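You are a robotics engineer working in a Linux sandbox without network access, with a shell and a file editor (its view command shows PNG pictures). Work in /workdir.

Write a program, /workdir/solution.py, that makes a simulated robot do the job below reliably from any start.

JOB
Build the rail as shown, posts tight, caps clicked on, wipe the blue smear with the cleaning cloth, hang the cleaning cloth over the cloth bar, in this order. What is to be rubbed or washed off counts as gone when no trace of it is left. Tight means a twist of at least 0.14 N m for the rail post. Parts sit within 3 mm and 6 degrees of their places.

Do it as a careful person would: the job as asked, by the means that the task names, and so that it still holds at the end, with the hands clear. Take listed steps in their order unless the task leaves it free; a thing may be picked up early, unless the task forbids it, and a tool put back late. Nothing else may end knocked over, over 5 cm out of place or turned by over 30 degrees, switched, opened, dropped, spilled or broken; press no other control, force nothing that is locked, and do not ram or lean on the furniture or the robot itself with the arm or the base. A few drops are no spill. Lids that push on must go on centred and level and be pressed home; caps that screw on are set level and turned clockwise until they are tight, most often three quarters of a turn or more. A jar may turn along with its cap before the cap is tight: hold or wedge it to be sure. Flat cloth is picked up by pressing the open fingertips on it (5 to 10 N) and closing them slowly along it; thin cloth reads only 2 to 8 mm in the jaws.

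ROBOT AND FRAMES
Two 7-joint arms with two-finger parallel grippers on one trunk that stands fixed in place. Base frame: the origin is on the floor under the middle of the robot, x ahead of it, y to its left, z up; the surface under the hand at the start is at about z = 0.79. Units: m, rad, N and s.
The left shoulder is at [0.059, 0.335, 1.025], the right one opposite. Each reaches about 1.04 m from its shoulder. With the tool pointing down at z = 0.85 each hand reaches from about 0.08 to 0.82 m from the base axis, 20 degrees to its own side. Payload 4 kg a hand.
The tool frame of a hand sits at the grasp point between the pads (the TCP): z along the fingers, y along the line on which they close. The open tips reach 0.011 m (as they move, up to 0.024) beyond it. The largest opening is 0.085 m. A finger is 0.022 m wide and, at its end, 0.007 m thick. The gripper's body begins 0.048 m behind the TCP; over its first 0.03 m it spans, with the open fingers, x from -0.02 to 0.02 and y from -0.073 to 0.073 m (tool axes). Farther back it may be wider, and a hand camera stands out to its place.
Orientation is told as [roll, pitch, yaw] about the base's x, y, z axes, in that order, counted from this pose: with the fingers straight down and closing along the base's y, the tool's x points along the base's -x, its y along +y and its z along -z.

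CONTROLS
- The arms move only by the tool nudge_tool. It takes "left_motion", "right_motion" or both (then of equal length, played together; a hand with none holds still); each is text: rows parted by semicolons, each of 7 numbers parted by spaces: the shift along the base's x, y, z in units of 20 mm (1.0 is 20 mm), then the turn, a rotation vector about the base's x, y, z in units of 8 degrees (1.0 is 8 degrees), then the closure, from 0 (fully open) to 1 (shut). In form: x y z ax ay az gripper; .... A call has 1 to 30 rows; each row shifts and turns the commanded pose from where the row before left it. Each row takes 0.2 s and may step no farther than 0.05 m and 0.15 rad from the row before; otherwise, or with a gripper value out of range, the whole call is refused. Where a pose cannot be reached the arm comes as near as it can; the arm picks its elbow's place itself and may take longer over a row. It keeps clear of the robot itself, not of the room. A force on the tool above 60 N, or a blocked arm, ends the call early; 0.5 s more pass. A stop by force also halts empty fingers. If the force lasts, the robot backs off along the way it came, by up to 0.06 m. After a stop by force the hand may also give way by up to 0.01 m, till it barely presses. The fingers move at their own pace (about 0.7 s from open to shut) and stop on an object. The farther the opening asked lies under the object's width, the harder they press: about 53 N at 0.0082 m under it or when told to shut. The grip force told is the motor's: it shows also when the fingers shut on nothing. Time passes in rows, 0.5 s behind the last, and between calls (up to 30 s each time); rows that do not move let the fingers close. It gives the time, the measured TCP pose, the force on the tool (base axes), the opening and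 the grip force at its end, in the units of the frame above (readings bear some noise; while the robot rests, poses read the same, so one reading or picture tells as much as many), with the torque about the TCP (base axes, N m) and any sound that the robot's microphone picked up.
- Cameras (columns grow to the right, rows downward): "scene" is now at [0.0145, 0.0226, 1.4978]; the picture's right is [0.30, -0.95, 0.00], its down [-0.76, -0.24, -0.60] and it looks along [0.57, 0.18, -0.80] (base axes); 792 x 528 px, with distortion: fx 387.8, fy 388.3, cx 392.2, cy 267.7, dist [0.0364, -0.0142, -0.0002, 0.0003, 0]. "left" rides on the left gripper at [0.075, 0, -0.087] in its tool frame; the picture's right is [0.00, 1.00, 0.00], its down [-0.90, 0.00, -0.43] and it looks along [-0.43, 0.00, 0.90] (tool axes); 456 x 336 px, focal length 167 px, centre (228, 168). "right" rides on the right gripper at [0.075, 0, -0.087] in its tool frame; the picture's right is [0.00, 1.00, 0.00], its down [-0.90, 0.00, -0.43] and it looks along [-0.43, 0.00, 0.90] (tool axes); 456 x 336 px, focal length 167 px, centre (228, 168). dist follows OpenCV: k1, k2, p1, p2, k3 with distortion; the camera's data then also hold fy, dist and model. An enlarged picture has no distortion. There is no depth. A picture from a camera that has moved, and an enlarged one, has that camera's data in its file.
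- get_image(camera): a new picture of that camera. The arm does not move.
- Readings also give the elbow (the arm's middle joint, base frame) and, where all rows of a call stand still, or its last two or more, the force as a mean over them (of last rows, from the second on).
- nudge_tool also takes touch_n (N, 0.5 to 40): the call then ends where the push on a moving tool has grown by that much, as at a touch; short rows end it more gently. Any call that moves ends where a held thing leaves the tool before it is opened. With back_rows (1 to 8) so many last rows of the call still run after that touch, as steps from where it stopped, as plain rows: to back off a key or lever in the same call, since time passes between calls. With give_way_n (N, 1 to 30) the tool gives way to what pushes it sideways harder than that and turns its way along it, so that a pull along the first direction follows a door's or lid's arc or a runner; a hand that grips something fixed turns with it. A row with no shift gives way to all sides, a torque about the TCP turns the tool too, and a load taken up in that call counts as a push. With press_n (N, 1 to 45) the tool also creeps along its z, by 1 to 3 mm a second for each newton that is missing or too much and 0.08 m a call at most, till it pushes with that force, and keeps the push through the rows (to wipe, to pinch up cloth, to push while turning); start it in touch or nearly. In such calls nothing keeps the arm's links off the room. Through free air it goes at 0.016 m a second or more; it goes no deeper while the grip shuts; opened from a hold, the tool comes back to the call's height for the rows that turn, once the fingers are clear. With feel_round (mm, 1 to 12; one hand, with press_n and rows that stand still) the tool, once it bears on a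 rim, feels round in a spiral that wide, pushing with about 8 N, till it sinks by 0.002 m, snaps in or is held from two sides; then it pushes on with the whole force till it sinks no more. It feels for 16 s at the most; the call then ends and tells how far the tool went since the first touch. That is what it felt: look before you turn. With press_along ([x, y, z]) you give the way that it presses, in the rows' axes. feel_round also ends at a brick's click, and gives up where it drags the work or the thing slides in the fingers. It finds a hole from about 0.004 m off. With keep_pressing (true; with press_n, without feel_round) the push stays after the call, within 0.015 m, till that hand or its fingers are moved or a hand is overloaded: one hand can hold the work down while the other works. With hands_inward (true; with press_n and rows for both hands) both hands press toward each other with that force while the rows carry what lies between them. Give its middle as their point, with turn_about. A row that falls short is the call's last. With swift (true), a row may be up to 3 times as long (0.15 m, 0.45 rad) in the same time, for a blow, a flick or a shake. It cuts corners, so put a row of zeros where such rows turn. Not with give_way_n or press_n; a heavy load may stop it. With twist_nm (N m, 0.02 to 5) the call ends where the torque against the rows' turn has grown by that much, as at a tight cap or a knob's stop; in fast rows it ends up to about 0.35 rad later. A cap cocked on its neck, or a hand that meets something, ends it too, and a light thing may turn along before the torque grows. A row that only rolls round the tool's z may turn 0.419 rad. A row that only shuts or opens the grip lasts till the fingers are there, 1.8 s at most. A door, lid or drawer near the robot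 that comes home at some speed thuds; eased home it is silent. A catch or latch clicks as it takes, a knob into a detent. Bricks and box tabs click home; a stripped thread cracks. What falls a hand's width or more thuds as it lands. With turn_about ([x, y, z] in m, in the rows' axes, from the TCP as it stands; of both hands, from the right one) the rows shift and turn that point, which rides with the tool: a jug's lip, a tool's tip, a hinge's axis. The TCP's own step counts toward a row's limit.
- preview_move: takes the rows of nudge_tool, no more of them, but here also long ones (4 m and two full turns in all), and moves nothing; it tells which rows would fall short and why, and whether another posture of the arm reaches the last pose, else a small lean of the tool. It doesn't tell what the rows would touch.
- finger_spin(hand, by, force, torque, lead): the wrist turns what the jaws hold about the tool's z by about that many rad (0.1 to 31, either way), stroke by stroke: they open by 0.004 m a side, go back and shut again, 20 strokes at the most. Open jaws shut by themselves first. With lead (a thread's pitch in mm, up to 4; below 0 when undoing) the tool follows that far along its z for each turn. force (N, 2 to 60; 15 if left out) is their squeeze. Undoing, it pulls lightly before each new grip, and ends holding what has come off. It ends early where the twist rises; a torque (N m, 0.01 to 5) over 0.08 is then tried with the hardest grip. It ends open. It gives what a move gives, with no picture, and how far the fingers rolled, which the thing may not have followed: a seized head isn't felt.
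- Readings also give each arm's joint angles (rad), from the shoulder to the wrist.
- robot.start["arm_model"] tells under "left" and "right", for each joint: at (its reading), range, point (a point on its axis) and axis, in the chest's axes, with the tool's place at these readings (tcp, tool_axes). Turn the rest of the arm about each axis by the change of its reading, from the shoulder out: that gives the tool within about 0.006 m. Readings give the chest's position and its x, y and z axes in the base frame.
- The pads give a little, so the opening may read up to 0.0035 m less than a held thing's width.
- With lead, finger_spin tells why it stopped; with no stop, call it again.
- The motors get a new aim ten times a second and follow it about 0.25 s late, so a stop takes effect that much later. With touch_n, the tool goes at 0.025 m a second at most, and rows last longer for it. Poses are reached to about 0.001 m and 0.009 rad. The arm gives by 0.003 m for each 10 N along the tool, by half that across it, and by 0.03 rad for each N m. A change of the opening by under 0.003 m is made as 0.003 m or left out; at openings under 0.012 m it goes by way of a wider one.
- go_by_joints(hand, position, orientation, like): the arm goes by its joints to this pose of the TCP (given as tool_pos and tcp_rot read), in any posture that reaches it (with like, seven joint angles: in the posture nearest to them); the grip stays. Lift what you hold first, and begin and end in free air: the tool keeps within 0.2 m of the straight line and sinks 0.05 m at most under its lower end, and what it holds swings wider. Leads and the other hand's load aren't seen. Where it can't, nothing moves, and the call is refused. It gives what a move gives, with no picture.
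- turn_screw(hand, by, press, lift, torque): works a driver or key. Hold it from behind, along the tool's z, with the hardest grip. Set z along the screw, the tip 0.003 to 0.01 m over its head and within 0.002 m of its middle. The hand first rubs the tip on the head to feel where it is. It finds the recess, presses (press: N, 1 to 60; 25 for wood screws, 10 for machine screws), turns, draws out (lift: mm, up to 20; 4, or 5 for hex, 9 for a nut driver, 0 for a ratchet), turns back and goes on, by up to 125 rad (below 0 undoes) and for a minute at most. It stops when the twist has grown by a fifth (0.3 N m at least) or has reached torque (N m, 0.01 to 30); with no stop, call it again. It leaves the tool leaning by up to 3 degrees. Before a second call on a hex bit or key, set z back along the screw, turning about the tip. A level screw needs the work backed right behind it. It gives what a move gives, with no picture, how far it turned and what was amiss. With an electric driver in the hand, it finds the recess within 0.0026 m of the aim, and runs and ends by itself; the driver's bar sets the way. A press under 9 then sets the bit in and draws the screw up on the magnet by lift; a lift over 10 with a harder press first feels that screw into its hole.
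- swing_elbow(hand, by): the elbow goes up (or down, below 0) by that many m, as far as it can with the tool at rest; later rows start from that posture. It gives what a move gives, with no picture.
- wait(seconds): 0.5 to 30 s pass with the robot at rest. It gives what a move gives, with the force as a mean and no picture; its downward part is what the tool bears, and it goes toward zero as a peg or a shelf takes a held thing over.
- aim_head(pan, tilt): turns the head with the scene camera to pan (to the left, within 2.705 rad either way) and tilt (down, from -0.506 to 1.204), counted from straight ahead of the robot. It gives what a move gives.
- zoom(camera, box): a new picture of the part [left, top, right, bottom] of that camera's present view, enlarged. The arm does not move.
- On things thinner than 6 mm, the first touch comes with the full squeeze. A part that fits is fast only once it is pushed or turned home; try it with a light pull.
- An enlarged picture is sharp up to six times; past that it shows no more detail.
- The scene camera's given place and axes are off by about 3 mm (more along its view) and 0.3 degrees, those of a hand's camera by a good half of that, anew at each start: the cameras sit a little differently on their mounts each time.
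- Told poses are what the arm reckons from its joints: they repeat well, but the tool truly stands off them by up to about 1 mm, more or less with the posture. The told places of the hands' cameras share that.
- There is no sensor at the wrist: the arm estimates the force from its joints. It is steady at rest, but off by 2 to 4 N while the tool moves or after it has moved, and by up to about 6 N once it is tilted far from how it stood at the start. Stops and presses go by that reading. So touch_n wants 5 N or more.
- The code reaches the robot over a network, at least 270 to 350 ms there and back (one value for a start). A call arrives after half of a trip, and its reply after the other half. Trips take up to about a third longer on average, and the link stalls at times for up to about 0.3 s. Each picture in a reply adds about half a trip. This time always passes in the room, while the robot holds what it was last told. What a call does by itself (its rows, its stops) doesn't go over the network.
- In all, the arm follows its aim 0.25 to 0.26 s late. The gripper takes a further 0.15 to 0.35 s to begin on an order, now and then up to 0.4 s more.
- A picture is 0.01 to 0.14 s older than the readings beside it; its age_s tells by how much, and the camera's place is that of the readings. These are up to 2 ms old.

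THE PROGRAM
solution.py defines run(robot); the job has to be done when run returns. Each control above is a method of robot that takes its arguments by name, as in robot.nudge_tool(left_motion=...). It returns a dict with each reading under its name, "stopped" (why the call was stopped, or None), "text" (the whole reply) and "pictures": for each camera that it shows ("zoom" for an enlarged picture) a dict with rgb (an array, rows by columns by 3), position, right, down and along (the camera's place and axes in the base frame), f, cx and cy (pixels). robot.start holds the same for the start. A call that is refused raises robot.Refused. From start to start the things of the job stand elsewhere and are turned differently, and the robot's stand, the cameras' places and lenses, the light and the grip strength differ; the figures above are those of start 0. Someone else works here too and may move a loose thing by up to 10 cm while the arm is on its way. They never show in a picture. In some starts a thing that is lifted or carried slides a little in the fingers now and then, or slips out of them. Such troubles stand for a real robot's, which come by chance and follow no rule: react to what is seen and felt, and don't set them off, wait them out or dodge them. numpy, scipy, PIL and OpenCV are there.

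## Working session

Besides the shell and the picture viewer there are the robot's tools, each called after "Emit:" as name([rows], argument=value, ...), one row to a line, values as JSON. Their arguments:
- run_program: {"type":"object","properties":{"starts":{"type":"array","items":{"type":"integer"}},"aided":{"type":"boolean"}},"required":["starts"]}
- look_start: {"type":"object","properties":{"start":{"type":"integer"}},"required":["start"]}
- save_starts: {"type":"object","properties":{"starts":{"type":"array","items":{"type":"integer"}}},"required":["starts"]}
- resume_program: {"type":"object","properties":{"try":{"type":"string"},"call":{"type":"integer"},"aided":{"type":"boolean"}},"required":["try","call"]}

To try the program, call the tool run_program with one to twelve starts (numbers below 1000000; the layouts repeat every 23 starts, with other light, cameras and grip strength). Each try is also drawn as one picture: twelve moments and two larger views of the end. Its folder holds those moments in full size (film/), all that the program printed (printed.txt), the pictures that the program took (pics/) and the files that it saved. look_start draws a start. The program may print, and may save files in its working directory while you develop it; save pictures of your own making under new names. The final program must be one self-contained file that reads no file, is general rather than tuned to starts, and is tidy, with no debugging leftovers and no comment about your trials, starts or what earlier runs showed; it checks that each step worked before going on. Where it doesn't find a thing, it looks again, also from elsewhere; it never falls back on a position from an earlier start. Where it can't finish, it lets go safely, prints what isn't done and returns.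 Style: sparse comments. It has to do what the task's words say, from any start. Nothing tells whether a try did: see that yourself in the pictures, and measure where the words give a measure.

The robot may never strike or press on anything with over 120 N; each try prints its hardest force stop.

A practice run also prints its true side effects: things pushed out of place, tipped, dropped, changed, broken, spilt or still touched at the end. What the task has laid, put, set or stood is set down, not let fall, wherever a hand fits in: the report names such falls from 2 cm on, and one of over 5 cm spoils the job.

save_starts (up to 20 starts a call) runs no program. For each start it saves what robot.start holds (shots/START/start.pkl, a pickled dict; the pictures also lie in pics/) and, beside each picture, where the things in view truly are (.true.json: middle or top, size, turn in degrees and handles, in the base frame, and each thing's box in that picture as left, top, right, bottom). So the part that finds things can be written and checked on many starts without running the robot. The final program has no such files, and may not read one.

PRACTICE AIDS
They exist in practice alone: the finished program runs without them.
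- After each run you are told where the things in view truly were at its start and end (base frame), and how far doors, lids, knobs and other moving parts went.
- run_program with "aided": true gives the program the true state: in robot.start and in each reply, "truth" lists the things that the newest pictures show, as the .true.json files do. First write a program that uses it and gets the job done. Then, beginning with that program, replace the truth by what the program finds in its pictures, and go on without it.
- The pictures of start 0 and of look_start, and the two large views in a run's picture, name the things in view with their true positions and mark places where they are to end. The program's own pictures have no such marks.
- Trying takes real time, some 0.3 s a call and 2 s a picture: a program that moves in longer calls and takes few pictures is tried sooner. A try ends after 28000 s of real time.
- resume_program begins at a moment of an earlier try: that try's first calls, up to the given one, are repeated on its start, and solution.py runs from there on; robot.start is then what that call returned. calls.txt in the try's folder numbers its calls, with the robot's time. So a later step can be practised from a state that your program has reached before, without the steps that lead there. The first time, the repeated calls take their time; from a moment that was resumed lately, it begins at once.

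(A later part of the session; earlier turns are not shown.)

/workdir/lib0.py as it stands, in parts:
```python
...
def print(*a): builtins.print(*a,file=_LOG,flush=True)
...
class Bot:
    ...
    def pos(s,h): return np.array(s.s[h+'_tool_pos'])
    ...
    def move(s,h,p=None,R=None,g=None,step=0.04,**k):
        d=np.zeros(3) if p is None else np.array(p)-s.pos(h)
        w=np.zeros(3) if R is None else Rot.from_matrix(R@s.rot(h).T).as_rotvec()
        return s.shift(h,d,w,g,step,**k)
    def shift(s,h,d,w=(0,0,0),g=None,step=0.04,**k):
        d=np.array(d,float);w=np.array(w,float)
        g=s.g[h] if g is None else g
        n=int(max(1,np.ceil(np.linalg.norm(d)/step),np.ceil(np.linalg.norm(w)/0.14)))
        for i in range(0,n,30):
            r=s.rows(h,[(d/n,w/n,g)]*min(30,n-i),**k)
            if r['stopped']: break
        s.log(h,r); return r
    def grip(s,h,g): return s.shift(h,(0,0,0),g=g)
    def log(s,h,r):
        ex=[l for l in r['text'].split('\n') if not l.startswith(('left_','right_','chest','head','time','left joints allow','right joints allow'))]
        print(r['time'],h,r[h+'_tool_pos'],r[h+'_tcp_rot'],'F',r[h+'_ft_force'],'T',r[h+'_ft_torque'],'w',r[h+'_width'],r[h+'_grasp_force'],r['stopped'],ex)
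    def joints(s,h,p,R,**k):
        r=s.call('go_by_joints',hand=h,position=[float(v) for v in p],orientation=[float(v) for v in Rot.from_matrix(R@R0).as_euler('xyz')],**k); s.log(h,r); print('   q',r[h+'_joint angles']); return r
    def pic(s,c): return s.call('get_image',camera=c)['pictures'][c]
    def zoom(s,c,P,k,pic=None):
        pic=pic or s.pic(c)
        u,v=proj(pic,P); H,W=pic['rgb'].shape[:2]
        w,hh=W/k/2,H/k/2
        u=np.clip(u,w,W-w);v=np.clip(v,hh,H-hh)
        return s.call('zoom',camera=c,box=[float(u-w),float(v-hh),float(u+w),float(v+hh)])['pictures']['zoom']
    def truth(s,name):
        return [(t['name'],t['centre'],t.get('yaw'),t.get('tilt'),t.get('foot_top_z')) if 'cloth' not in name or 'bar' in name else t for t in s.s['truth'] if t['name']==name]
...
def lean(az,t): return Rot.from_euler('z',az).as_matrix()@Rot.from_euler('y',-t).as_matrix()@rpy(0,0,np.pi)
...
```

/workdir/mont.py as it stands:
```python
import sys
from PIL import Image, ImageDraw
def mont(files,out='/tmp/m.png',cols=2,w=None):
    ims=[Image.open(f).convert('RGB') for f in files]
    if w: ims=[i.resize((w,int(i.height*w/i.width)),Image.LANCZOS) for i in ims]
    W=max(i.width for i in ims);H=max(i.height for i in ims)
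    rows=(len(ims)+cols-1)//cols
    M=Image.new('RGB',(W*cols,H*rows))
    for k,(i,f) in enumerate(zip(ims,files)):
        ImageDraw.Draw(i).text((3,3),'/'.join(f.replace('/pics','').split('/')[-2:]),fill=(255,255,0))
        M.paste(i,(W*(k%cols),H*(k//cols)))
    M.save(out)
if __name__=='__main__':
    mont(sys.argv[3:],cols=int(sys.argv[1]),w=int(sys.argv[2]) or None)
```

View /tmp/m.png

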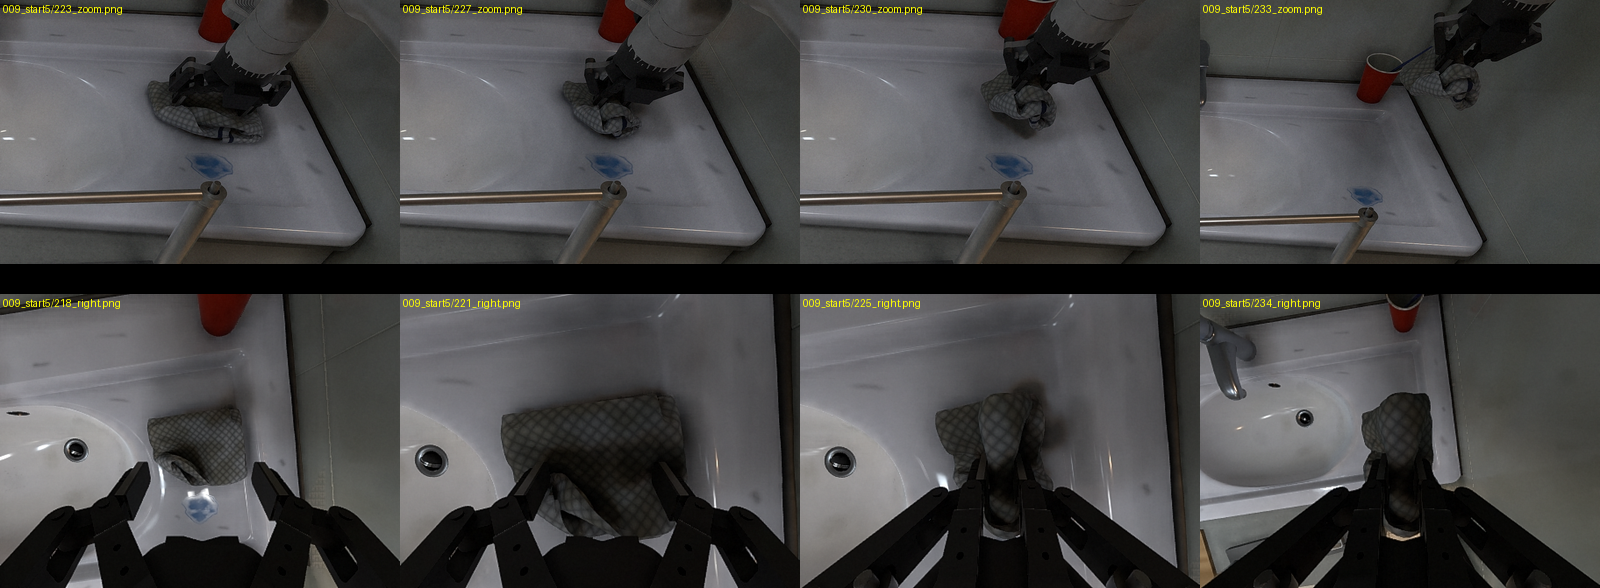

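View /tmp/m2.png

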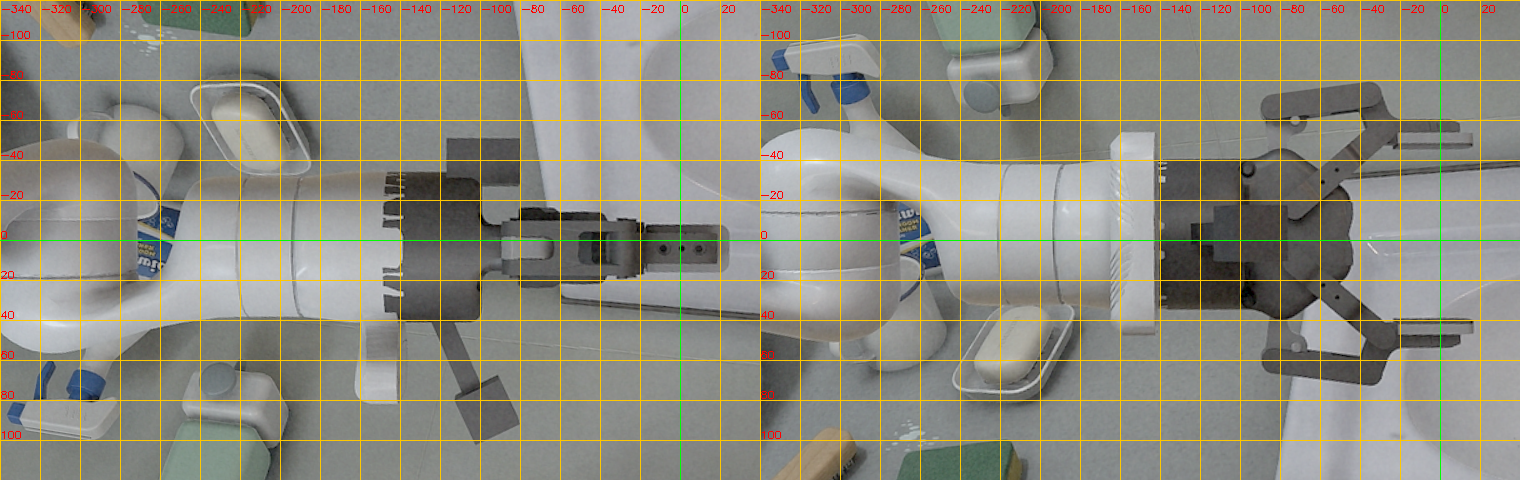

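```bash
cd /workdir; ls runs/009_start5/pics | head -4; ls runs/009_start5/film | tr '\n' ' '; python3 -c "
import json,glob
f=sorted(glob.glob('runs/009_start5/pics/*scene.png'));print(f)
from PIL import Image
Image.open(f[0]).crop((150,150,650,380)).resize((1000,460)).save('/tmp/m2.png')"
cat > exp.py <<'E'
def run(robot):
    b=Bot(robot)
    A=lean(0,0); S=np.array([0.705,-0.435,0.794])
    b.pic('scene'); print(b.truth('end cap'),b.truth('rail foot'))
    for k in range(2):
        b.move(R,S+[0,0,0.09],A)
        b.shift(R,[0,0,-0.07],step=0.004,touch_n=7)
        rows=[]
        for d in [(-1,0),(0,1),(0,-1),(0,-1),(1,0),(0,1),(0,1),(1,0),(0,-1),(0,-1),(-1,0),(0,1)]:
            rows+=[((d[0]*0.009,d[1]*0.02,0),(0,0,0),1)]*2
        r=b.rows(R,rows,press_n=10); b.log(R,r); b.zoom('scene',S,4)
        b.move(R,S+[0.03,0.1,0.15],A); b.zoom(R,S,3); b.zoom('scene',S,6); print([t for t in b.s['truth'] if 'smear' in t['name']])
    print(b.truth('cleaning cloth'))
E
cat lib0.py exp.py > solution.py
```

```text
199_zoom.json
199_zoom.png
201_scene.json
201_scene.png
00_409s.png 01_431s.png 02_454s.png 03_504s.png 04_505s.png 05_511s.png 06_516s.png 07_533s.png 08_546s.png 09_554s.png 10_558s.png 11_559s.png ['runs/009_start5/pics/201_scene.png', 'runs/009_start5/pics/203_scene.png', 'runs/009_start5/pics/206_scene.png', 'runs/009_start5/pics/214_scene.png', 'runs/009_start5/pics/222_scene.png', 'runs/009_start5/pics/226_scene.png', 'runs/009_start5/pics/229_scene.png', 'runs/009_start5/pics/232_scene.png']
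```

Emit:
resume_program(try="009_start5", call=205, aided=true)

```text
start 5: the program ran to its end; ended at 592 s after 21 calls; force stops 0; side effects: grey cloth is still touched; picture: runs/010_start5/film.png
truly, at the start (base frame, m): rail foot middle [0.457, -0.122, 0.804], turned 97.0 degrees; cloth bar middle [0.38, 0.36, 0.814], turned -90.0 degrees; drip tray middle [0.444, 0.36, 0.807], turned -90.0 degrees; rail post middle [0.508, 0.29, 0.899], turned -90.0 degrees; end cap middle [0.562, 0.321, 0.798], turned -141.0 degrees; rail post middle [0.508, 0.22, 0.899], turned -90.0 degrees; end cap middle [0.465, 0.192, 0.806], turned 167.0 degrees; cleaning cloth middle [0.814, -0.451, 0.808], its own corners [[0.847, -0.463, 0.801], [0.834, -0.487, 0.812], [0.771, -0.475, 0.81], [0.764, -0.462, 0.798]], 15% lying open; blue smear middle [0.705, -0.435, 0.794], turned -90.0 degrees; parts board middle [0.45, 0.36, 0.801], turned -90.0 degrees
truly, at the end (base frame, m): rail foot middle [0.455, -0.117, 0.804], turned 97.0 degrees; cloth bar middle [0.455, -0.117, 0.99], turned -83.0 degrees; drip tray middle [0.456, -0.117, 0.807], turned -83.0 degrees; rail post middle [0.478, -0.302, 0.906], turned -146.0 degrees; end cap middle [0.53, 0.247, 0.81], turned -99.0 degrees; rail post middle [0.433, 0.067, 0.906], turned -179.0 degrees; end cap middle [0.433, 0.067, 1.005], turned 170.0 degrees; cleaning cloth middle [0.728, -0.332, 0.908], its own corners [[0.764, -0.336, 0.915], [0.753, -0.339, 0.908], [0.696, -0.347, 0.926], [0.686, -0.34, 0.935]], 8% lying open; toothbrush middle [0.982, -0.526, 0.891], turned 56.0 degrees; paper cup middle [0.997, -0.504, 0.858], turned -90.0 degrees; tap lever middle [0.976, -0.113, 0.922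], turned to -0.0 degrees (shut 0.0, open 24.0); parts board middle [0.45, 0.36, 0.801], turned -90.0 degrees; flip plug middle [0.834, -0.113, 0.638], turned to 90.0 degrees (shut 0.0, open 90.0); sponge middle [0.65, 0.485, 0.806]; leaflet middle [0.452, 0.801, 0.923], turned -90.0 degrees
truly, parts that move: shower door slides from 0 (shut) to 680 (open) mm: 465 at the start, 465 to 465 on the way, 465 at the end; tap lever turns from 0 (shut) to 24 (open) degrees: -0 at the start, -0 to -0 on the way, -0 at the end; flip plug turns from 0 (shut) to 90 (open) degrees: 90 at the start, 90 to 90 on the way, 90 at the end; tap swivel turns from -45 (shut) to 45 (open) degrees: -0 at the start, -0 to -0 on the way, -0 at the end
```

```bash
cd /workdir; ./lg "" 300 | sed -E 's/ T \[[^]]*\]//' ; d=$(ls -d runs/* | tail -1); tail -1 $d/calls.txt; python3 mont.py 4 400 $(ls $d/pics/*zoom.png | tail -n 6) /tmp/m2.png
```

```text
[(end cap [0.53 0.247 0.81] -99.0 86 [0.792 0.828]) (end cap [0.433 0.067 1.005] 170.0 0 [0.996 1.013])] [(rail foot [0.455 -0.117 0.804] 97.0 0 [0.79 0.818])]
561.9 right [0.7058 -0.4339 0.8845] [-0.003 0.002 -3.138] F [0.7 -2.4 0.7] w 0.0195 42.7 
566.0 right [0.706 -0.4349 0.8375] [-0.003 0.003 -3.136] F [1.3 -0.5 3.8] w 0.0195 42.8 stopped in row 16 (right hand): the force on the tool changed by as much as was asked; the commanded pose now lies on the rows line as far along as the tool got ["stopped in row 16 (right hand
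571.6 right [0.707 -0.4366 0.8343] [0.0 0.01 -3.138] F [1.1 -2.9 9.3] w 0.0195 43.0 
574.3 right [0.7329 -0.333 0.936] [-0.003 -0.013 -3.138] F [0.8 -0.9 -0.7] w 0.0195 42.4 
[]
577.7 right [0.7052 -0.4342 0.8842] [-0.004 0.0 3.138] F [0.2 0.0 0.9] w 0.0195 42.7 
581.7 right [0.706 -0.4356 0.8369] [-0.002 0.005 3.138] F [1.6 -1.0 3.2] w 0.0195 42.9 stopped in row 15 (right hand): the force on the tool changed by as much as was asked; the commanded pose now lies on the rows line as far along as the tool got ["stopped in row 15 (right hand)
587.3 right [0.707 -0.437 0.8344] [0.003 0.012 3.136] F [0.3 -3.0 10.2] w 0.0195 42.4 
590.0 right [0.7326 -0.3329 0.9363] [0.002 -0.009 -3.142] F [2.1 -1.6 -2.3] w 0.0195 42.9 
[]
[{name: cleaning cloth centre: [0.728 -0.332 0.908] corners: [[0.79 -0.357 0.9] [0.763 -0.291 0.86] [0.678 -0.316 0.935] [0.683 -0.37 0.902]] top_z: 0.958 own_corners: [[0.764 -0.336 0.915] [0.753 -0.339 0.908] [0.696 -0.347 0.926] [0.686 -0.34 0.935]] lies_open: 0.08}]
226 592.0 s zoom
```

View /tmp/m.png

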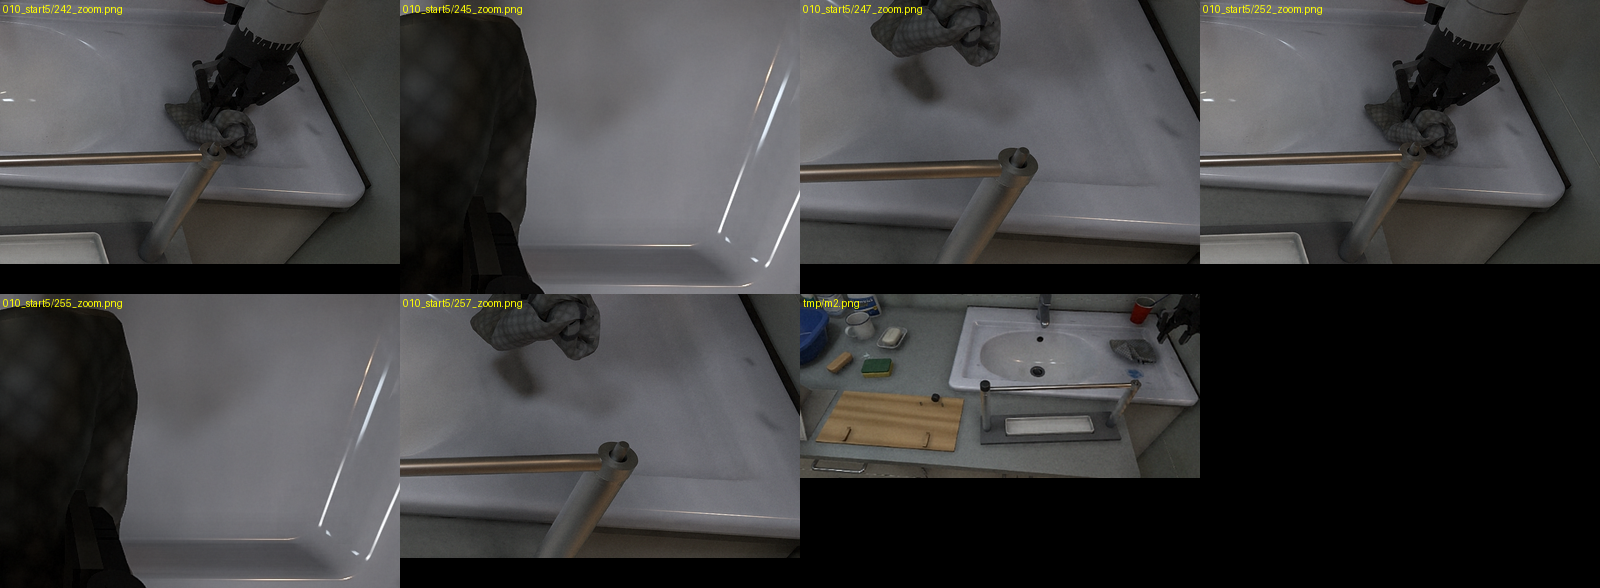

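```bash
cd /workdir; cat > exp.py <<'E'
def run(robot):
    b=Bot(robot)
    v={0.4594:0,0.4234:1,0.4544:2}[robot.start['left_tool_pos'][0]]
    c=np.array(b.truth('cleaning cloth')[0]['centre']); c[2]=0.794
    A=lean(0,0.2)
    b.joints(R,c+[-0.09,0,0.18],A,like=[0,0.8,0,1,0,1.2,0])
    b.zoom(R,c,2.5)
    off,g,z=[((-0.025,0.02),0.5,0.045),((0.045,0.06),0.4,0.026),((-0.04,-0.05),0.4,0.026)][v]
    b.move(R,c+[*off,0.1],A,g=g)
    b.move(R,c+[*off,z],A,step=0.02)
    b.grip(R,1); b.zoom('scene',c,4)
    b.move(R,c+[-0.05,0.05,0.2],lean(0,0.5),step=0.04); b.zoom('scene',b.pos(R)-[0,0,0.1],2.5); print(b.truth('cleaning cloth'))
    b.move(R,c+[-0.05,0.15,0.42],lean(0,0.8),step=0.04); b.zoom('scene',b.pos(R)-[0,0,0.15],2.5); print(b.truth('cleaning cloth'))
E
cat lib0.py exp.py > solution.py
```

```text
(no output)
```

Emit:
run_program(starts=[0,1,2], aided=true)

```text
start 0: the program ran to its end; ended at 26 s after 14 calls; force stops 0; side effects: grey cloth is still touched; picture: runs/011_start0/film.png
truly, at the start (base frame, m): rail foot middle [0.428, 0.052, 0.804], turned -82.0 degrees; cloth bar middle [0.33, 0.51, 0.814], turned -90.0 degrees; drip tray middle [0.394, 0.51, 0.807], turned -90.0 degrees; rail post middle [0.458, 0.44, 0.899], turned -90.0 degrees; end cap middle [0.482, 0.483, 0.806], turned -96.0 degrees; rail post middle [0.458, 0.37, 0.899], turned -90.0 degrees; end cap middle [0.286, 0.539, 0.798], turned 90.0 degrees; cleaning cloth middle [0.764, -0.301, 0.808], its own corners [[0.797, -0.313, 0.801], [0.784, -0.337, 0.812], [0.721, -0.325, 0.81], [0.714, -0.312, 0.798]], 15% lying open; blue smear middle [0.655, -0.285, 0.794], turned -90.0 degrees; parts board middle [0.4, 0.51, 0.801], turned -90.0 degrees
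truly, at the end (base frame, m): rail foot middle [0.428, 0.052, 0.804], turned -82.0 degrees; cloth bar middle [0.33, 0.51, 0.814], turned -90.0 degrees; drip tray middle [0.394, 0.51, 0.807], turned -90.0 degrees; rail post middle [0.458, 0.44, 0.899], turned -90.0 degrees; end cap middle [0.482, 0.483, 0.806], turned -96.0 degrees; rail post middle [0.458, 0.37, 0.899], turned -90.0 degrees; end cap middle [0.286, 0.539, 0.798], turned 90.0 degrees; cleaning cloth middle [0.727, -0.15, 1.121], its own corners [[0.71, -0.153, 1.019], [0.72, -0.181, 1.095], [0.69, -0.139, 1.13], [0.662, -0.099, 1.051]], 10% lying open; blue smear middle [0.655, -0.285, 0.794], turned -90.0 degrees; right mirror door middle [0.867, -0.17, 1.499], turned to 0.0 degrees (shut 0.0, open 105.0); parts board middle [0.4, 0.51, 0.801], turned -90.0 degrees; tap lever middle [0.926, 0.037, 0.922], turned to -0.0 degrees (shut 0.0, open 24.0); tap swivel middle [0.939, 0.037, 0.901], turned to -0.0 degrees (shut -45.0, open 45.0)
truly, parts that move: tap lever turns from 0 (shut) to 24 (open) degrees: -0 at the start, -0 to -0 on the way, -0 at the end; flip plug turns from 0 (shut) to 90 (open) degrees: 90 at the start, 90 to 90 on the way, 90 at the end; tap swivel turns from -45 (shut) to 45 (open) degrees: -0 at the start, -0 to -0 on the way, -0 at the end; right mirror door turns from 0 (shut) to 105 (open) degrees: 0 at the start, 0 to 0 on the way, 0 at the end

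start 1: the program ran to its end; ended at 24 s after 14 calls; force stops 0; side effects: grey cloth is still touched; picture: runs/011_start1/film.png
truly, at the start (base frame, m): rail foot middle [0.402, -0.063, 0.804], turned 94.0 degrees; cloth bar middle [0.321, 0.407, 0.814], turned -89.0 degrees; drip tray middle [0.385, 0.408, 0.807], turned -89.0 degrees; rail post middle [0.451, 0.34, 0.899], turned -89.0 degrees; end cap middle [0.497, 0.553, 0.802], turned -94.0 degrees; rail post middle [0.452, 0.27, 0.899], turned -89.0 degrees; end cap middle [0.494, 0.426, 0.803], turned -96.0 degrees; cleaning cloth middle [0.764, -0.401, 0.808], its own corners [[0.797, -0.413, 0.801], [0.784, -0.437, 0.812], [0.721, -0.425, 0.81], [0.714, -0.412, 0.798]], 15% lying open; blue smear middle [0.655, -0.385, 0.794], turned -90.0 degrees; parts board middle [0.391, 0.409, 0.801], turned -89.0 degrees
truly, at the end (base frame, m): rail foot middle [0.402, -0.063, 0.804], turned 94.0 degrees; cloth bar middle [0.321, 0.407, 0.814], turned -89.0 degrees; drip tray middle [0.385, 0.408, 0.807], turned -89.0 degrees; rail post middle [0.451, 0.34, 0.899], turned -89.0 degrees; end cap middle [0.497, 0.553, 0.802], turned -94.0 degrees; rail post middle [0.452, 0.27, 0.899], turned -89.0 degrees; end cap middle [0.494, 0.426, 0.803], turned -96.0 degrees; cleaning cloth middle [0.721, -0.255, 1.115], its own corners [[0.787, -0.229, 1.016], [0.755, -0.249, 1.106], [0.701, -0.254, 1.078], [0.723, -0.271, 0.988]], 7% lying open; blue smear middle [0.655, -0.385, 0.794], turned -90.0 degrees; right mirror door middle [0.867, -0.27, 1.499], turned to 0.0 degrees (shut 0.0, open 105.0); parts board middle [0.391, 0.409, 0.801], turned -89.0 degrees; tap lever middle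 [0.926, -0.063, 0.922], turned to -0.0 degrees (shut 0.0, open 24.0); tap swivel middle [0.939, -0.063, 0.901], turned to -0.0 degrees (shut -45.0, open 45.0)
truly, parts that move: tap lever turns from 0 (shut) to 24 (open) degrees: -0 at the start, -0 to -0 on the way, -0 at the end; flip plug turns from 0 (shut) to 90 (open) degrees: 90 at the start, 90 to 90 on the way, 90 at the end; tap swivel turns from -45 (shut) to 45 (open) degrees: -0 at the start, -0 to -0 on the way, -0 at the end; right mirror door turns from 0 (shut) to 105 (open) degrees: 0 at the start, 0 to 0 on the way, 0 at the end

start 2: the program ran to its end; ended at 23 s after 14 calls; force stops 0; side effects: grey cloth is still touched; picture: runs/011_start2/film.png
truly, at the start (base frame, m): rail foot middle [0.417, -0.119, 0.804], turned -94.0 degrees; cloth bar middle [0.33, 0.36, 0.814], turned -90.0 degrees; drip tray middle [0.394, 0.36, 0.807], turned -90.0 degrees; rail post middle [0.458, 0.29, 0.899], turned -90.0 degrees; end cap middle [0.481, 0.452, 0.806], turned -4.0 degrees; rail post middle [0.458, 0.22, 0.899], turned -90.0 degrees; end cap middle [0.463, 0.174, 0.806], turned 149.0 degrees; cleaning cloth middle [0.764, -0.451, 0.808], its own corners [[0.797, -0.463, 0.801], [0.784, -0.487, 0.812], [0.721, -0.475, 0.81], [0.714, -0.462, 0.798]], 15% lying open; blue smear middle [0.655, -0.435, 0.794], turned -90.0 degrees; parts board middle [0.4, 0.36, 0.801], turned -90.0 degrees
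truly, at the end (base frame, m): rail foot middle [0.417, -0.119, 0.804], turned -94.0 degrees; cloth bar middle [0.33, 0.36, 0.814], turned -90.0 degrees; drip tray middle [0.394, 0.36, 0.807], turned -90.0 degrees; rail post middle [0.458, 0.29, 0.899], turned -90.0 degrees; end cap middle [0.481, 0.452, 0.806], turned -4.0 degrees; rail post middle [0.458, 0.22, 0.899], turned -90.0 degrees; end cap middle [0.463, 0.174, 0.806], turned 149.0 degrees; cleaning cloth middle [0.757, -0.3, 1.157], its own corners [[0.778, -0.332, 1.169], [0.771, -0.32, 1.211], [0.745, -0.322, 1.138], [0.743, -0.307, 1.157]], 8% lying open; blue smear middle [0.655, -0.435, 0.794], turned -90.0 degrees; right mirror door middle [0.867, -0.32, 1.499], turned to 0.0 degrees (shut 0.0, open 105.0); parts board middle [0.4, 0.36, 0.801], turned -90.0 degrees; tap lever middle [0.926, -0.113, 0.922], turned to -0.0 degrees (shut 0.0, open 24.0); tap swivel middle [0.939, -0.113, 0.901], turned to -0.0 degrees (shut -45.0, open 45.0)
truly, parts that move: tap lever turns from 0 (shut) to 24 (open) degrees: -0 at the start, -0 to -0 on the way, -0 at the end; flip plug turns from 0 (shut) to 90 (open) degrees: 90 at the start, 90 to 90 on the way, 90 at the end; tap swivel turns from -45 (shut) to 45 (open) degrees: -0 at the start, -0 to -0 on the way, -0 at the end; right mirror door turns from 0 (shut) to 105 (open) degrees: 0 at the start, 0 to 0 on the way, 0 at the end
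```

```bash
cd /workdir; for d in $(ls -d runs/* | tail -3); do ./lg $d 400 | sed -E 's/ T \[[^]]*\]//' | tail -2; done; python3 mont.py 4 420 $(for d in $(ls -d runs/* | tail -3); do ls $d/pics/*zoom.png; done)
```

```text
25.1 right [0.7139 -0.152 1.2147] [-0.001 0.799 3.14] F [1.0 -0.1 -1.2] w 0.0057 10.2 
[{name: cleaning cloth centre: [0.726 -0.15 1.121] corners: [[0.814 -0.118 1.124] [0.649 -0.097 1.062] [0.704 -0.197 1.058] [0.74 -0.209 1.082]] top_z: 1.215 own_corners: [[0.707 -0.152 1.018] [0.72 -0.181 1.095] [0.688 -0.14 1.13] [0.654 -0.103 1.052]] lies_open: 0.1}]
22.7 right [0.7143 -0.2514 1.2145] [-0.003 0.803 3.138] F [-1.1 -0.1 -1.5] w 0.0077 50.1 
[{name: cleaning cloth centre: [0.721 -0.256 1.115] corners: [[0.821 -0.257 1.03] [0.644 -0.23 1.162] [0.645 -0.243 1.154] [0.821 -0.257 1.03]] top_z: 1.215 own_corners: [[0.787 -0.228 1.017] [0.755 -0.25 1.107] [0.701 -0.253 1.078] [0.724 -0.271 0.988]] lies_open: 0.07}]
21.5 right [0.715 -0.3012 1.2136] [-0.004 0.808 3.136] F [-0.9 0.4 0.0] w 0.0109 40.2 
[{name: cleaning cloth centre: [0.76 -0.298 1.157] corners: [[0.813 -0.317 1.104] [0.764 -0.223 1.14] [0.709 -0.298 1.199] [0.769 -0.368 1.195]] top_z: 1.225 own_corners: [[0.777 -0.331 1.168] [0.771 -0.32 1.211] [0.746 -0.322 1.138] [0.743 -0.307 1.157]] lies_open: 0.09}]
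```

View /tmp/m.png

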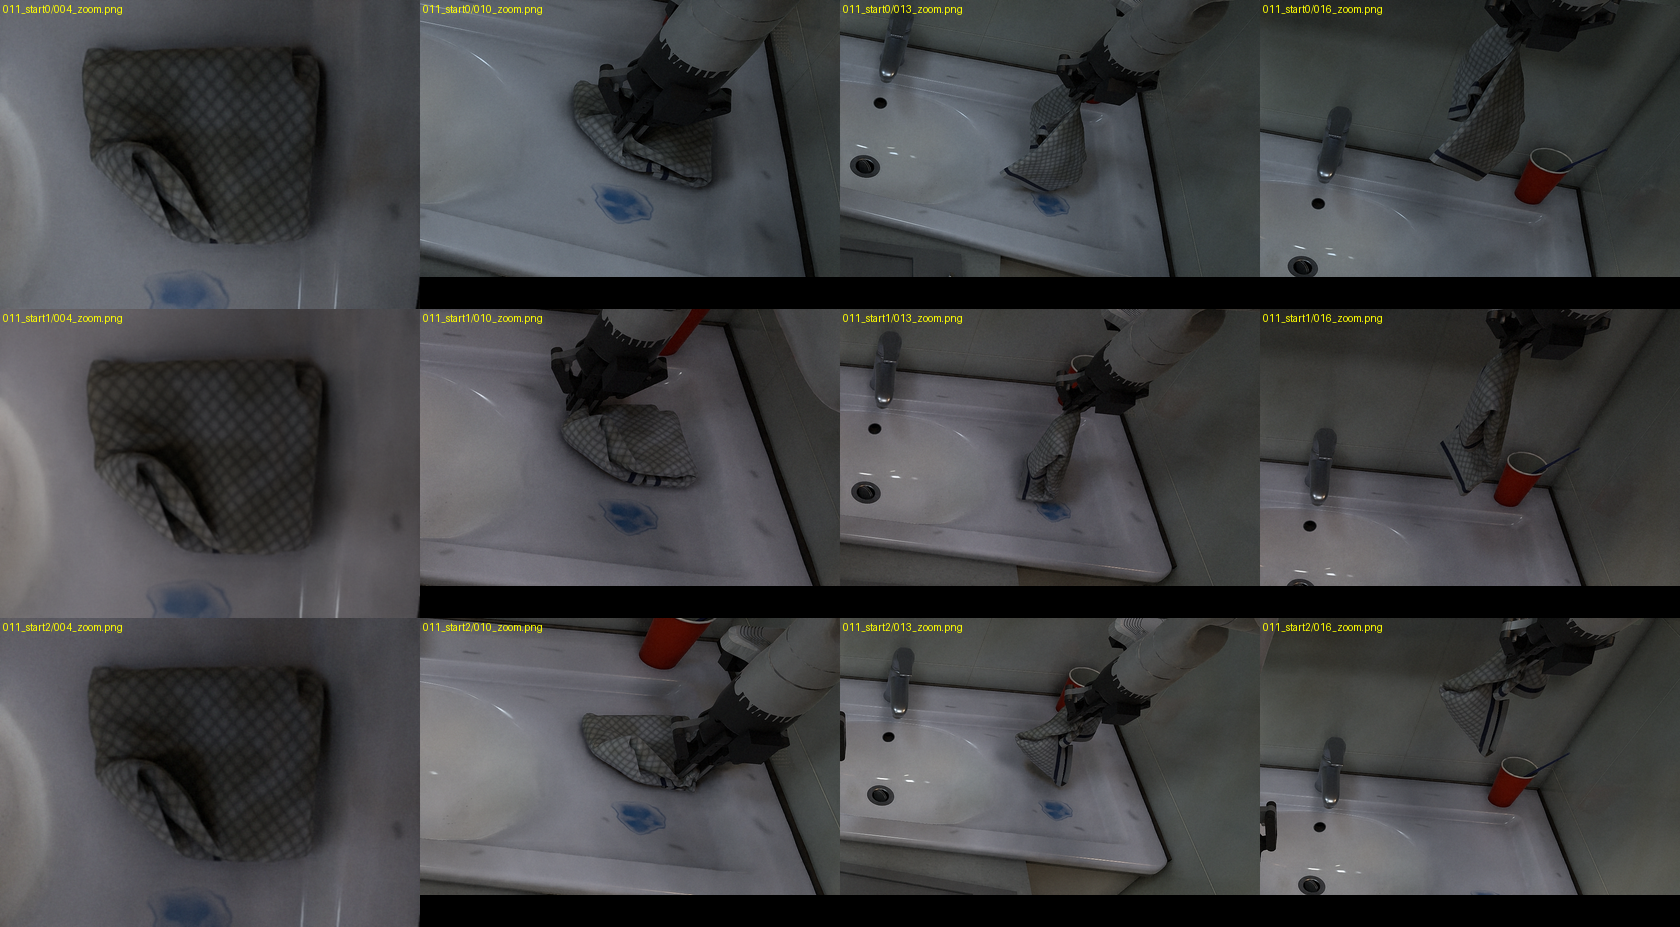

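```bash
cd /workdir; cat > exp.py <<'E'
def run(robot):
    b=Bot(robot)
    v={0.4594:0,0.4234:1,0.4544:2,0.4525:3}[robot.start['left_tool_pos'][0]]
    c=np.array(b.truth('cleaning cloth')[0]['centre']); c[2]=0.794
    S=c+[-0.109,0.016,0]
    A=lean(0,0.1)
    g0,g1=[(0.3,0.3),(0.75,0.75),(0,0.5),(0,1)][v]
    b.joints(R,c+[0,-0.012,0.13],A,like=[0,0.8,0,1,0,1.2,0])
    b.move(R,c+[0,-0.012,0.085],A,g=g0)
    b.shift(R,[0,0,-0.065],step=0.005,touch_n=7)
    if g1!=g0: r=b.rows(R,[((0,0,0),(0,0,0),g) for g in np.linspace(g0,g1,4)[1:]],press_n=6); b.log(R,r)
    rows=[((-0.109/6,0.028/6,0),(0,0,0),g1)]*6
    for d in [(-1,0),(0,1),(0,-1),(0,-1),(1,0),(0,1),(0,1),(1,0),(0,-1),(0,-1),(-1,0),(0,1)]:
            rows+=[((d[0]*0.007,d[1]*0.015,0),(0,0,0),g1)]*2
    r=b.rows(R,rows,press_n=10); b.log(R,r); b.zoom('scene',S,4)
    r=b.rows(R,[((0.1/5,-0.028/5,0),(0,0,0),g1)]*5,press_n=10); b.log(R,r)
    b.shift(R,[0,0,0.02],g=g0)
    b.shift(R,[-0.02,0,0.08])
    b.move(R,c+[-0.09,0,0.18],lean(0,0.2))
    b.zoom(R,c-[0.04,0,0],1.8); t=b.truth('cleaning cloth')[0]; print(t,b.truth('blue smear'))
    K=np.array(t['corners']); m=np.array(t['centre']); k=K[np.argmax(K@[1,1,0])]; d=(m-k)[:2]; d/=np.linalg.norm(d); k=np.array([*(k[:2]+0.017*d),0.794])
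    A=lean(0,0.3)
    b.move(R,k+[0,0,0.08],A,g=0.4)
    b.move(R,k+[0,0,0.026],A,step=0.02)
    b.grip(R,1); b.zoom('scene',c,4)
    b.move(R,c+[-0.05,0.1,0.32],lean(0,0.6),step=0.04); b.zoom('scene',b.pos(R)-[0,0,0.1],2.5); print(b.truth('cleaning cloth'))
E
cat lib0.py exp.py > solution.py
```

```text
(no output)
```

Emit:
run_program(starts=[0,1,2,3], aided=true)

```text
start 0: the program ran to its end; ended at 38 s after 20 calls; force stops 0; side effects: grey cloth is still touched; picture: runs/012_start0/film.png
truly, at the start (base frame, m): rail foot middle [0.428, 0.052, 0.804], turned -82.0 degrees; cloth bar middle [0.33, 0.51, 0.814], turned -90.0 degrees; drip tray middle [0.394, 0.51, 0.807], turned -90.0 degrees; rail post middle [0.458, 0.44, 0.899], turned -90.0 degrees; end cap middle [0.482, 0.483, 0.806], turned -96.0 degrees; rail post middle [0.458, 0.37, 0.899], turned -90.0 degrees; end cap middle [0.286, 0.539, 0.798], turned 90.0 degrees; cleaning cloth middle [0.764, -0.301, 0.808], its own corners [[0.797, -0.313, 0.801], [0.784, -0.337, 0.812], [0.721, -0.325, 0.81], [0.714, -0.312, 0.798]], 15% lying open; blue smear middle [0.655, -0.285, 0.794], turned -90.0 degrees; parts board middle [0.4, 0.51, 0.801], turned -90.0 degrees
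truly, at the end (base frame, m): rail foot middle [0.428, 0.052, 0.804], turned -82.0 degrees; cloth bar middle [0.33, 0.51, 0.814], turned -90.0 degrees; drip tray middle [0.394, 0.51, 0.807], turned -90.0 degrees; rail post middle [0.458, 0.44, 0.899], turned -90.0 degrees; end cap middle [0.482, 0.483, 0.806], turned -96.0 degrees; rail post middle [0.458, 0.37, 0.899], turned -90.0 degrees; end cap middle [0.286, 0.539, 0.798], turned 90.0 degrees; cleaning cloth middle [0.7, -0.207, 1.01], its own corners [[0.752, -0.181, 0.903], [0.723, -0.203, 0.996], [0.673, -0.203, 0.976], [0.691, -0.227, 0.883]], 7% lying open; blue smear middle [0.655, -0.285, 0.794], turned -90.0 degrees; toothbrush middle [0.932, -0.376, 0.891], turned 56.0 degrees; tap lever middle [0.926, 0.037, 0.922], turned to -0.0 degrees (shut 0.0, open 24.0); paper cup middle [0.948, -0.354, 0.858], turned -90.0 degrees; parts board middle [0.4, 0.51, 0.801], turned -90.0 degrees; tap swivel middle [0.939, 0.037, 0.901], turned to -0.0 degrees (shut -45.0, open 45.0); right mirror door middle [0.867, -0.17, 1.499], turned to 0.0 degrees (shut 0.0, open 105.0)
truly, parts that move: tap lever turns from 0 (shut) to 24 (open) degrees: -0 at the start, -0 to -0 on the way, -0 at the end; flip plug turns from 0 (shut) to 90 (open) degrees: 90 at the start, 90 to 90 on the way, 90 at the end; right mirror door turns from 0 (shut) to 105 (open) degrees: 0 at the start, 0 to 0 on the way, 0 at the end; tap swivel turns from -45 (shut) to 45 (open) degrees: -0 at the start, -0 to -0 on the way, -0 at the end

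start 1: the program ran to its end; ended at 40 s after 20 calls; force stops 0; side effects: grey cloth is still touched; picture: runs/012_start1/film.png
truly, at the start (base frame, m): rail foot middle [0.402, -0.063, 0.804], turned 94.0 degrees; cloth bar middle [0.321, 0.407, 0.814], turned -89.0 degrees; drip tray middle [0.385, 0.408, 0.807], turned -89.0 degrees; rail post middle [0.451, 0.34, 0.899], turned -89.0 degrees; end cap middle [0.497, 0.553, 0.802], turned -94.0 degrees; rail post middle [0.452, 0.27, 0.899], turned -89.0 degrees; end cap middle [0.494, 0.426, 0.803], turned -96.0 degrees; cleaning cloth middle [0.764, -0.401, 0.808], its own corners [[0.797, -0.413, 0.801], [0.784, -0.437, 0.812], [0.721, -0.425, 0.81], [0.714, -0.412, 0.798]], 15% lying open; blue smear middle [0.655, -0.385, 0.794], turned -90.0 degrees; parts board middle [0.391, 0.409, 0.801], turned -89.0 degrees
truly, at the end (base frame, m): rail foot middle [0.402, -0.063, 0.804], turned 94.0 degrees; cloth bar middle [0.321, 0.407, 0.814], turned -89.0 degrees; drip tray middle [0.385, 0.408, 0.807], turned -89.0 degrees; rail post middle [0.451, 0.34, 0.899], turned -89.0 degrees; end cap middle [0.497, 0.553, 0.802], turned -94.0 degrees; rail post middle [0.452, 0.27, 0.899], turned -89.0 degrees; end cap middle [0.494, 0.426, 0.803], turned -96.0 degrees; cleaning cloth middle [0.701, -0.305, 1.006], its own corners [[0.747, -0.265, 0.904], [0.73, -0.293, 0.998], [0.679, -0.306, 0.972], [0.694, -0.319, 0.878]], 7% lying open; blue smear middle [0.655, -0.385, 0.794], turned -90.0 degrees; toothbrush middle [0.932, -0.476, 0.891], turned 56.0 degrees; tap lever middle [0.926, -0.063, 0.922], turned to -0.0 degrees (shut 0.0, open 24.0); paper cup middle [0.947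, -0.454, 0.858], turned -90.0 degrees; parts board middle [0.391, 0.409, 0.801], turned -89.0 degrees; tap swivel middle [0.939, -0.063, 0.901], turned to -0.0 degrees (shut -45.0, open 45.0); right mirror door middle [0.867, -0.27, 1.499], turned to 0.0 degrees (shut 0.0, open 105.0)
truly, parts that move: tap lever turns from 0 (shut) to 24 (open) degrees: -0 at the start, -0 to -0 on the way, -0 at the end; flip plug turns from 0 (shut) to 90 (open) degrees: 90 at the start, 90 to 90 on the way, 90 at the end; right mirror door turns from 0 (shut) to 105 (open) degrees: 0 at the start, 0 to 0 on the way, 0 at the end; tap swivel turns from -45 (shut) to 45 (open) degrees: -0 at the start, -0 to -0 on the way, -0 at the end

start 2: the program ran to its end; ended at 41 s after 21 calls; force stops 0; side effects: grey cloth is still touched; picture: runs/012_start2/film.png
truly, at the start (base frame, m): rail foot middle [0.417, -0.119, 0.804], turned -94.0 degrees; cloth bar middle [0.33, 0.36, 0.814], turned -90.0 degrees; drip tray middle [0.394, 0.36, 0.807], turned -90.0 degrees; rail post middle [0.458, 0.29, 0.899], turned -90.0 degrees; end cap middle [0.481, 0.452, 0.806], turned -4.0 degrees; rail post middle [0.458, 0.22, 0.899], turned -90.0 degrees; end cap middle [0.463, 0.174, 0.806], turned 149.0 degrees; cleaning cloth middle [0.764, -0.451, 0.808], its own corners [[0.797, -0.463, 0.801], [0.784, -0.487, 0.812], [0.721, -0.475, 0.81], [0.714, -0.462, 0.798]], 15% lying open; blue smear middle [0.655, -0.435, 0.794], turned -90.0 degrees; parts board middle [0.4, 0.36, 0.801], turned -90.0 degrees
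truly, at the end (base frame, m): rail foot middle [0.417, -0.119, 0.804], turned -94.0 degrees; cloth bar middle [0.33, 0.36, 0.814], turned -90.0 degrees; drip tray middle [0.394, 0.36, 0.807], turned -90.0 degrees; rail post middle [0.458, 0.29, 0.899], turned -90.0 degrees; end cap middle [0.481, 0.452, 0.806], turned -4.0 degrees; rail post middle [0.458, 0.22, 0.899], turned -90.0 degrees; end cap middle [0.463, 0.174, 0.806], turned 149.0 degrees; cleaning cloth middle [0.7, -0.357, 1.01], its own corners [[0.751, -0.33, 0.905], [0.722, -0.354, 0.995], [0.674, -0.351, 0.978], [0.696, -0.373, 0.881]], 7% lying open; blue smear middle [0.655, -0.435, 0.794], turned -90.0 degrees; toothbrush middle [0.932, -0.526, 0.891], turned 56.0 degrees; tap lever middle [0.926, -0.113, 0.922], turned to -0.0 degrees (shut 0.0, open 24.0); paper cup middle [0.947, -0.504, 0.858], turned -90.0 degrees; tap swivel middle [0.939, -0.113, 0.901], turned to -0.0 degrees (shut -45.0, open 45.0); parts board middle [0.4, 0.36, 0.801], turned -90.0 degrees; right mirror door middle [0.867, -0.32, 1.499], turned to 0.0 degrees (shut 0.0, open 105.0)
truly, parts that move: tap lever turns from 0 (shut) to 24 (open) degrees: -0 at the start, -0 to -0 on the way, -0 at the end; flip plug turns from 0 (shut) to 90 (open) degrees: 90 at the start, 90 to 90 on the way, 90 at the end; right mirror door turns from 0 (shut) to 105 (open) degrees: 0 at the start, 0 to 0 on the way, 0 at the end; tap swivel turns from -45 (shut) to 45 (open) degrees: -0 at the start, -0 to -0 on the way, -0 at the end

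start 3: the program crashed; ended at 0 s after 1 calls; force stops 0; side effects: none; picture: runs/012_start3/film.png
truly, at the start (base frame, m): rail foot middle [0.45, -0.102, 0.804], turned -71.0 degrees; cloth bar middle [0.388, 0.354, 0.814], turned -88.0 degrees; drip tray middle [0.452, 0.356, 0.807], turned -88.0 degrees; rail post middle [0.518, 0.288, 0.899], turned -88.0 degrees; end cap middle [0.559, 0.176, 0.806], turned 98.0 degrees; rail post middle [0.521, 0.218, 0.899], turned -88.0 degrees; end cap middle [0.562, 0.376, 0.803], turned -45.0 degrees; cleaning cloth middle [0.814, -0.451, 0.808], its own corners [[0.847, -0.463, 0.801], [0.834, -0.487, 0.812], [0.771, -0.475, 0.81], [0.764, -0.462, 0.798]], 15% lying open; blue smear middle [0.705, -0.435, 0.794], turned -90.0 degrees; parts board middle [0.458, 0.356, 0.801], turned -88.0 degrees
truly, at the end (base frame, m): rail foot middle [0.45, -0.102, 0.804], turned -71.0 degrees; cloth bar middle [0.388, 0.354, 0.814], turned -88.0 degrees; drip tray middle [0.452, 0.356, 0.807], turned -88.0 degrees; rail post middle [0.518, 0.288, 0.899], turned -88.0 degrees; end cap middle [0.559, 0.176, 0.806], turned 98.0 degrees; rail post middle [0.521, 0.218, 0.899], turned -88.0 degrees; end cap middle [0.562, 0.376, 0.803], turned -45.0 degrees; cleaning cloth middle [0.814, -0.451, 0.808], its own corners [[0.847, -0.463, 0.801], [0.834, -0.487, 0.812], [0.771, -0.475, 0.81], [0.764, -0.462, 0.798]], 15% lying open; blue smear middle [0.705, -0.435, 0.794], turned -90.0 degrees; parts board middle [0.458, 0.356, 0.801], turned -88.0 degrees
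Traceback (most recent call last):
  File "solution.py", line 57, in run
    b.joints(R,c+[0,-0.012,0.13],A,like=[0,0.8,0,1,0,1.2,0])
    ~~~~~~~~^^^^^^^^^^^^^^^^^^^^^^^^^^^^^^^^^^^^^^^^^^^^^^^^
  File "solution.py", line 35, in joints
    r=s.call('go_by_joints',hand=h,position=[float(v) for v in p],orientation=[float(v) for v in Rot.from_matrix(R@R0).as_euler('xyz')],**k); s.log(h,r); print('   q',r[h+'_joint angles']); return r
  File "solution.py", line 11, in call
    r=getattr(s.r,name)(**k); s.s.update(r); return r
Refused: it found no way there; nothing moved
```

```bash
cd /workdir; for d in $(ls -d runs/* | tail -4); do ./lg $d 500 | sed -E 's/ T \[[^]]*\]//; s/ corners: .*top_z/ top/' | tail -6 | sed -n '1p;5p;6p'; done; python3 mont.py 4 380 $(for d in $(ls -d runs/* | tail -4); do ls $d/pics/*zoom.png; done)
```

```text
{name: cleaning cloth centre: [0.754 -0.297 0.807] top: 0.845 own_corners: [[0.788 -0.309 0.802] [0.775 -0.332 0.809] [0.712 -0.321 0.81] [0.705 -0.307 0.798]] lies_open: 0.16} [(blue smear [0.655 -0.285 0.794] -90.0 0 [0.794 0.795])]
36.7 right [0.7127 -0.2011 1.1069] [0.002 0.588 -3.14] F [0.5 0.5 0.7] w 0.0072 51.9 
[{name: cleaning cloth centre: [0.701 -0.209 1.01] top: 1.106 own_corners: [[0.754 -0.188 0.902] [0.725 -0.206 0.996] [0.674 -0.203 0.976] [0.692 -0.234 0.884]] lies_open: 0.07}]
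{name: cleaning cloth centre: [0.754 -0.398 0.807] top: 0.848 own_corners: [[0.788 -0.412 0.801] [0.775 -0.434 0.811] [0.712 -0.423 0.808] [0.704 -0.41 0.798]] lies_open: 0.16} [(blue smear [0.655 -0.385 0.794] -90.0 0 [0.794 0.795])]
38.7 right [0.7123 -0.3011 1.1077] [0.0 0.588 -3.142] F [-0.3 -0.6 -1.7] w 0.0077 38.7 
[{name: cleaning cloth centre: [0.703 -0.307 1.007] top: 1.106 own_corners: [[0.765 -0.281 0.905] [0.735 -0.298 0.999] [0.681 -0.303 0.972] [0.703 -0.326 0.876]] lies_open: 0.08}]
{name: cleaning cloth centre: [0.753 -0.456 0.809] top: 0.838 own_corners: [[0.782 -0.47 0.819] [0.769 -0.488 0.817] [0.708 -0.48 0.813] [0.702 -0.466 0.801]] lies_open: 0.15} [(blue smear [0.655 -0.435 0.794] -90.0 0 [0.794 0.795])]
39.4 right [0.7129 -0.35 1.1078] [-0.003 0.59 3.138] F [-1.5 0.6 0.7] w 0.0083 45.8 
[{name: cleaning cloth centre: [0.7 -0.359 1.01] top: 1.102 own_corners: [[0.751 -0.337 0.904] [0.722 -0.357 0.994] [0.674 -0.351 0.978] [0.696 -0.382 0.882]] lies_open: 0.07}]ls: cannot access 'runs/012_start3/pics/*zoom.png': No such file or directory
```

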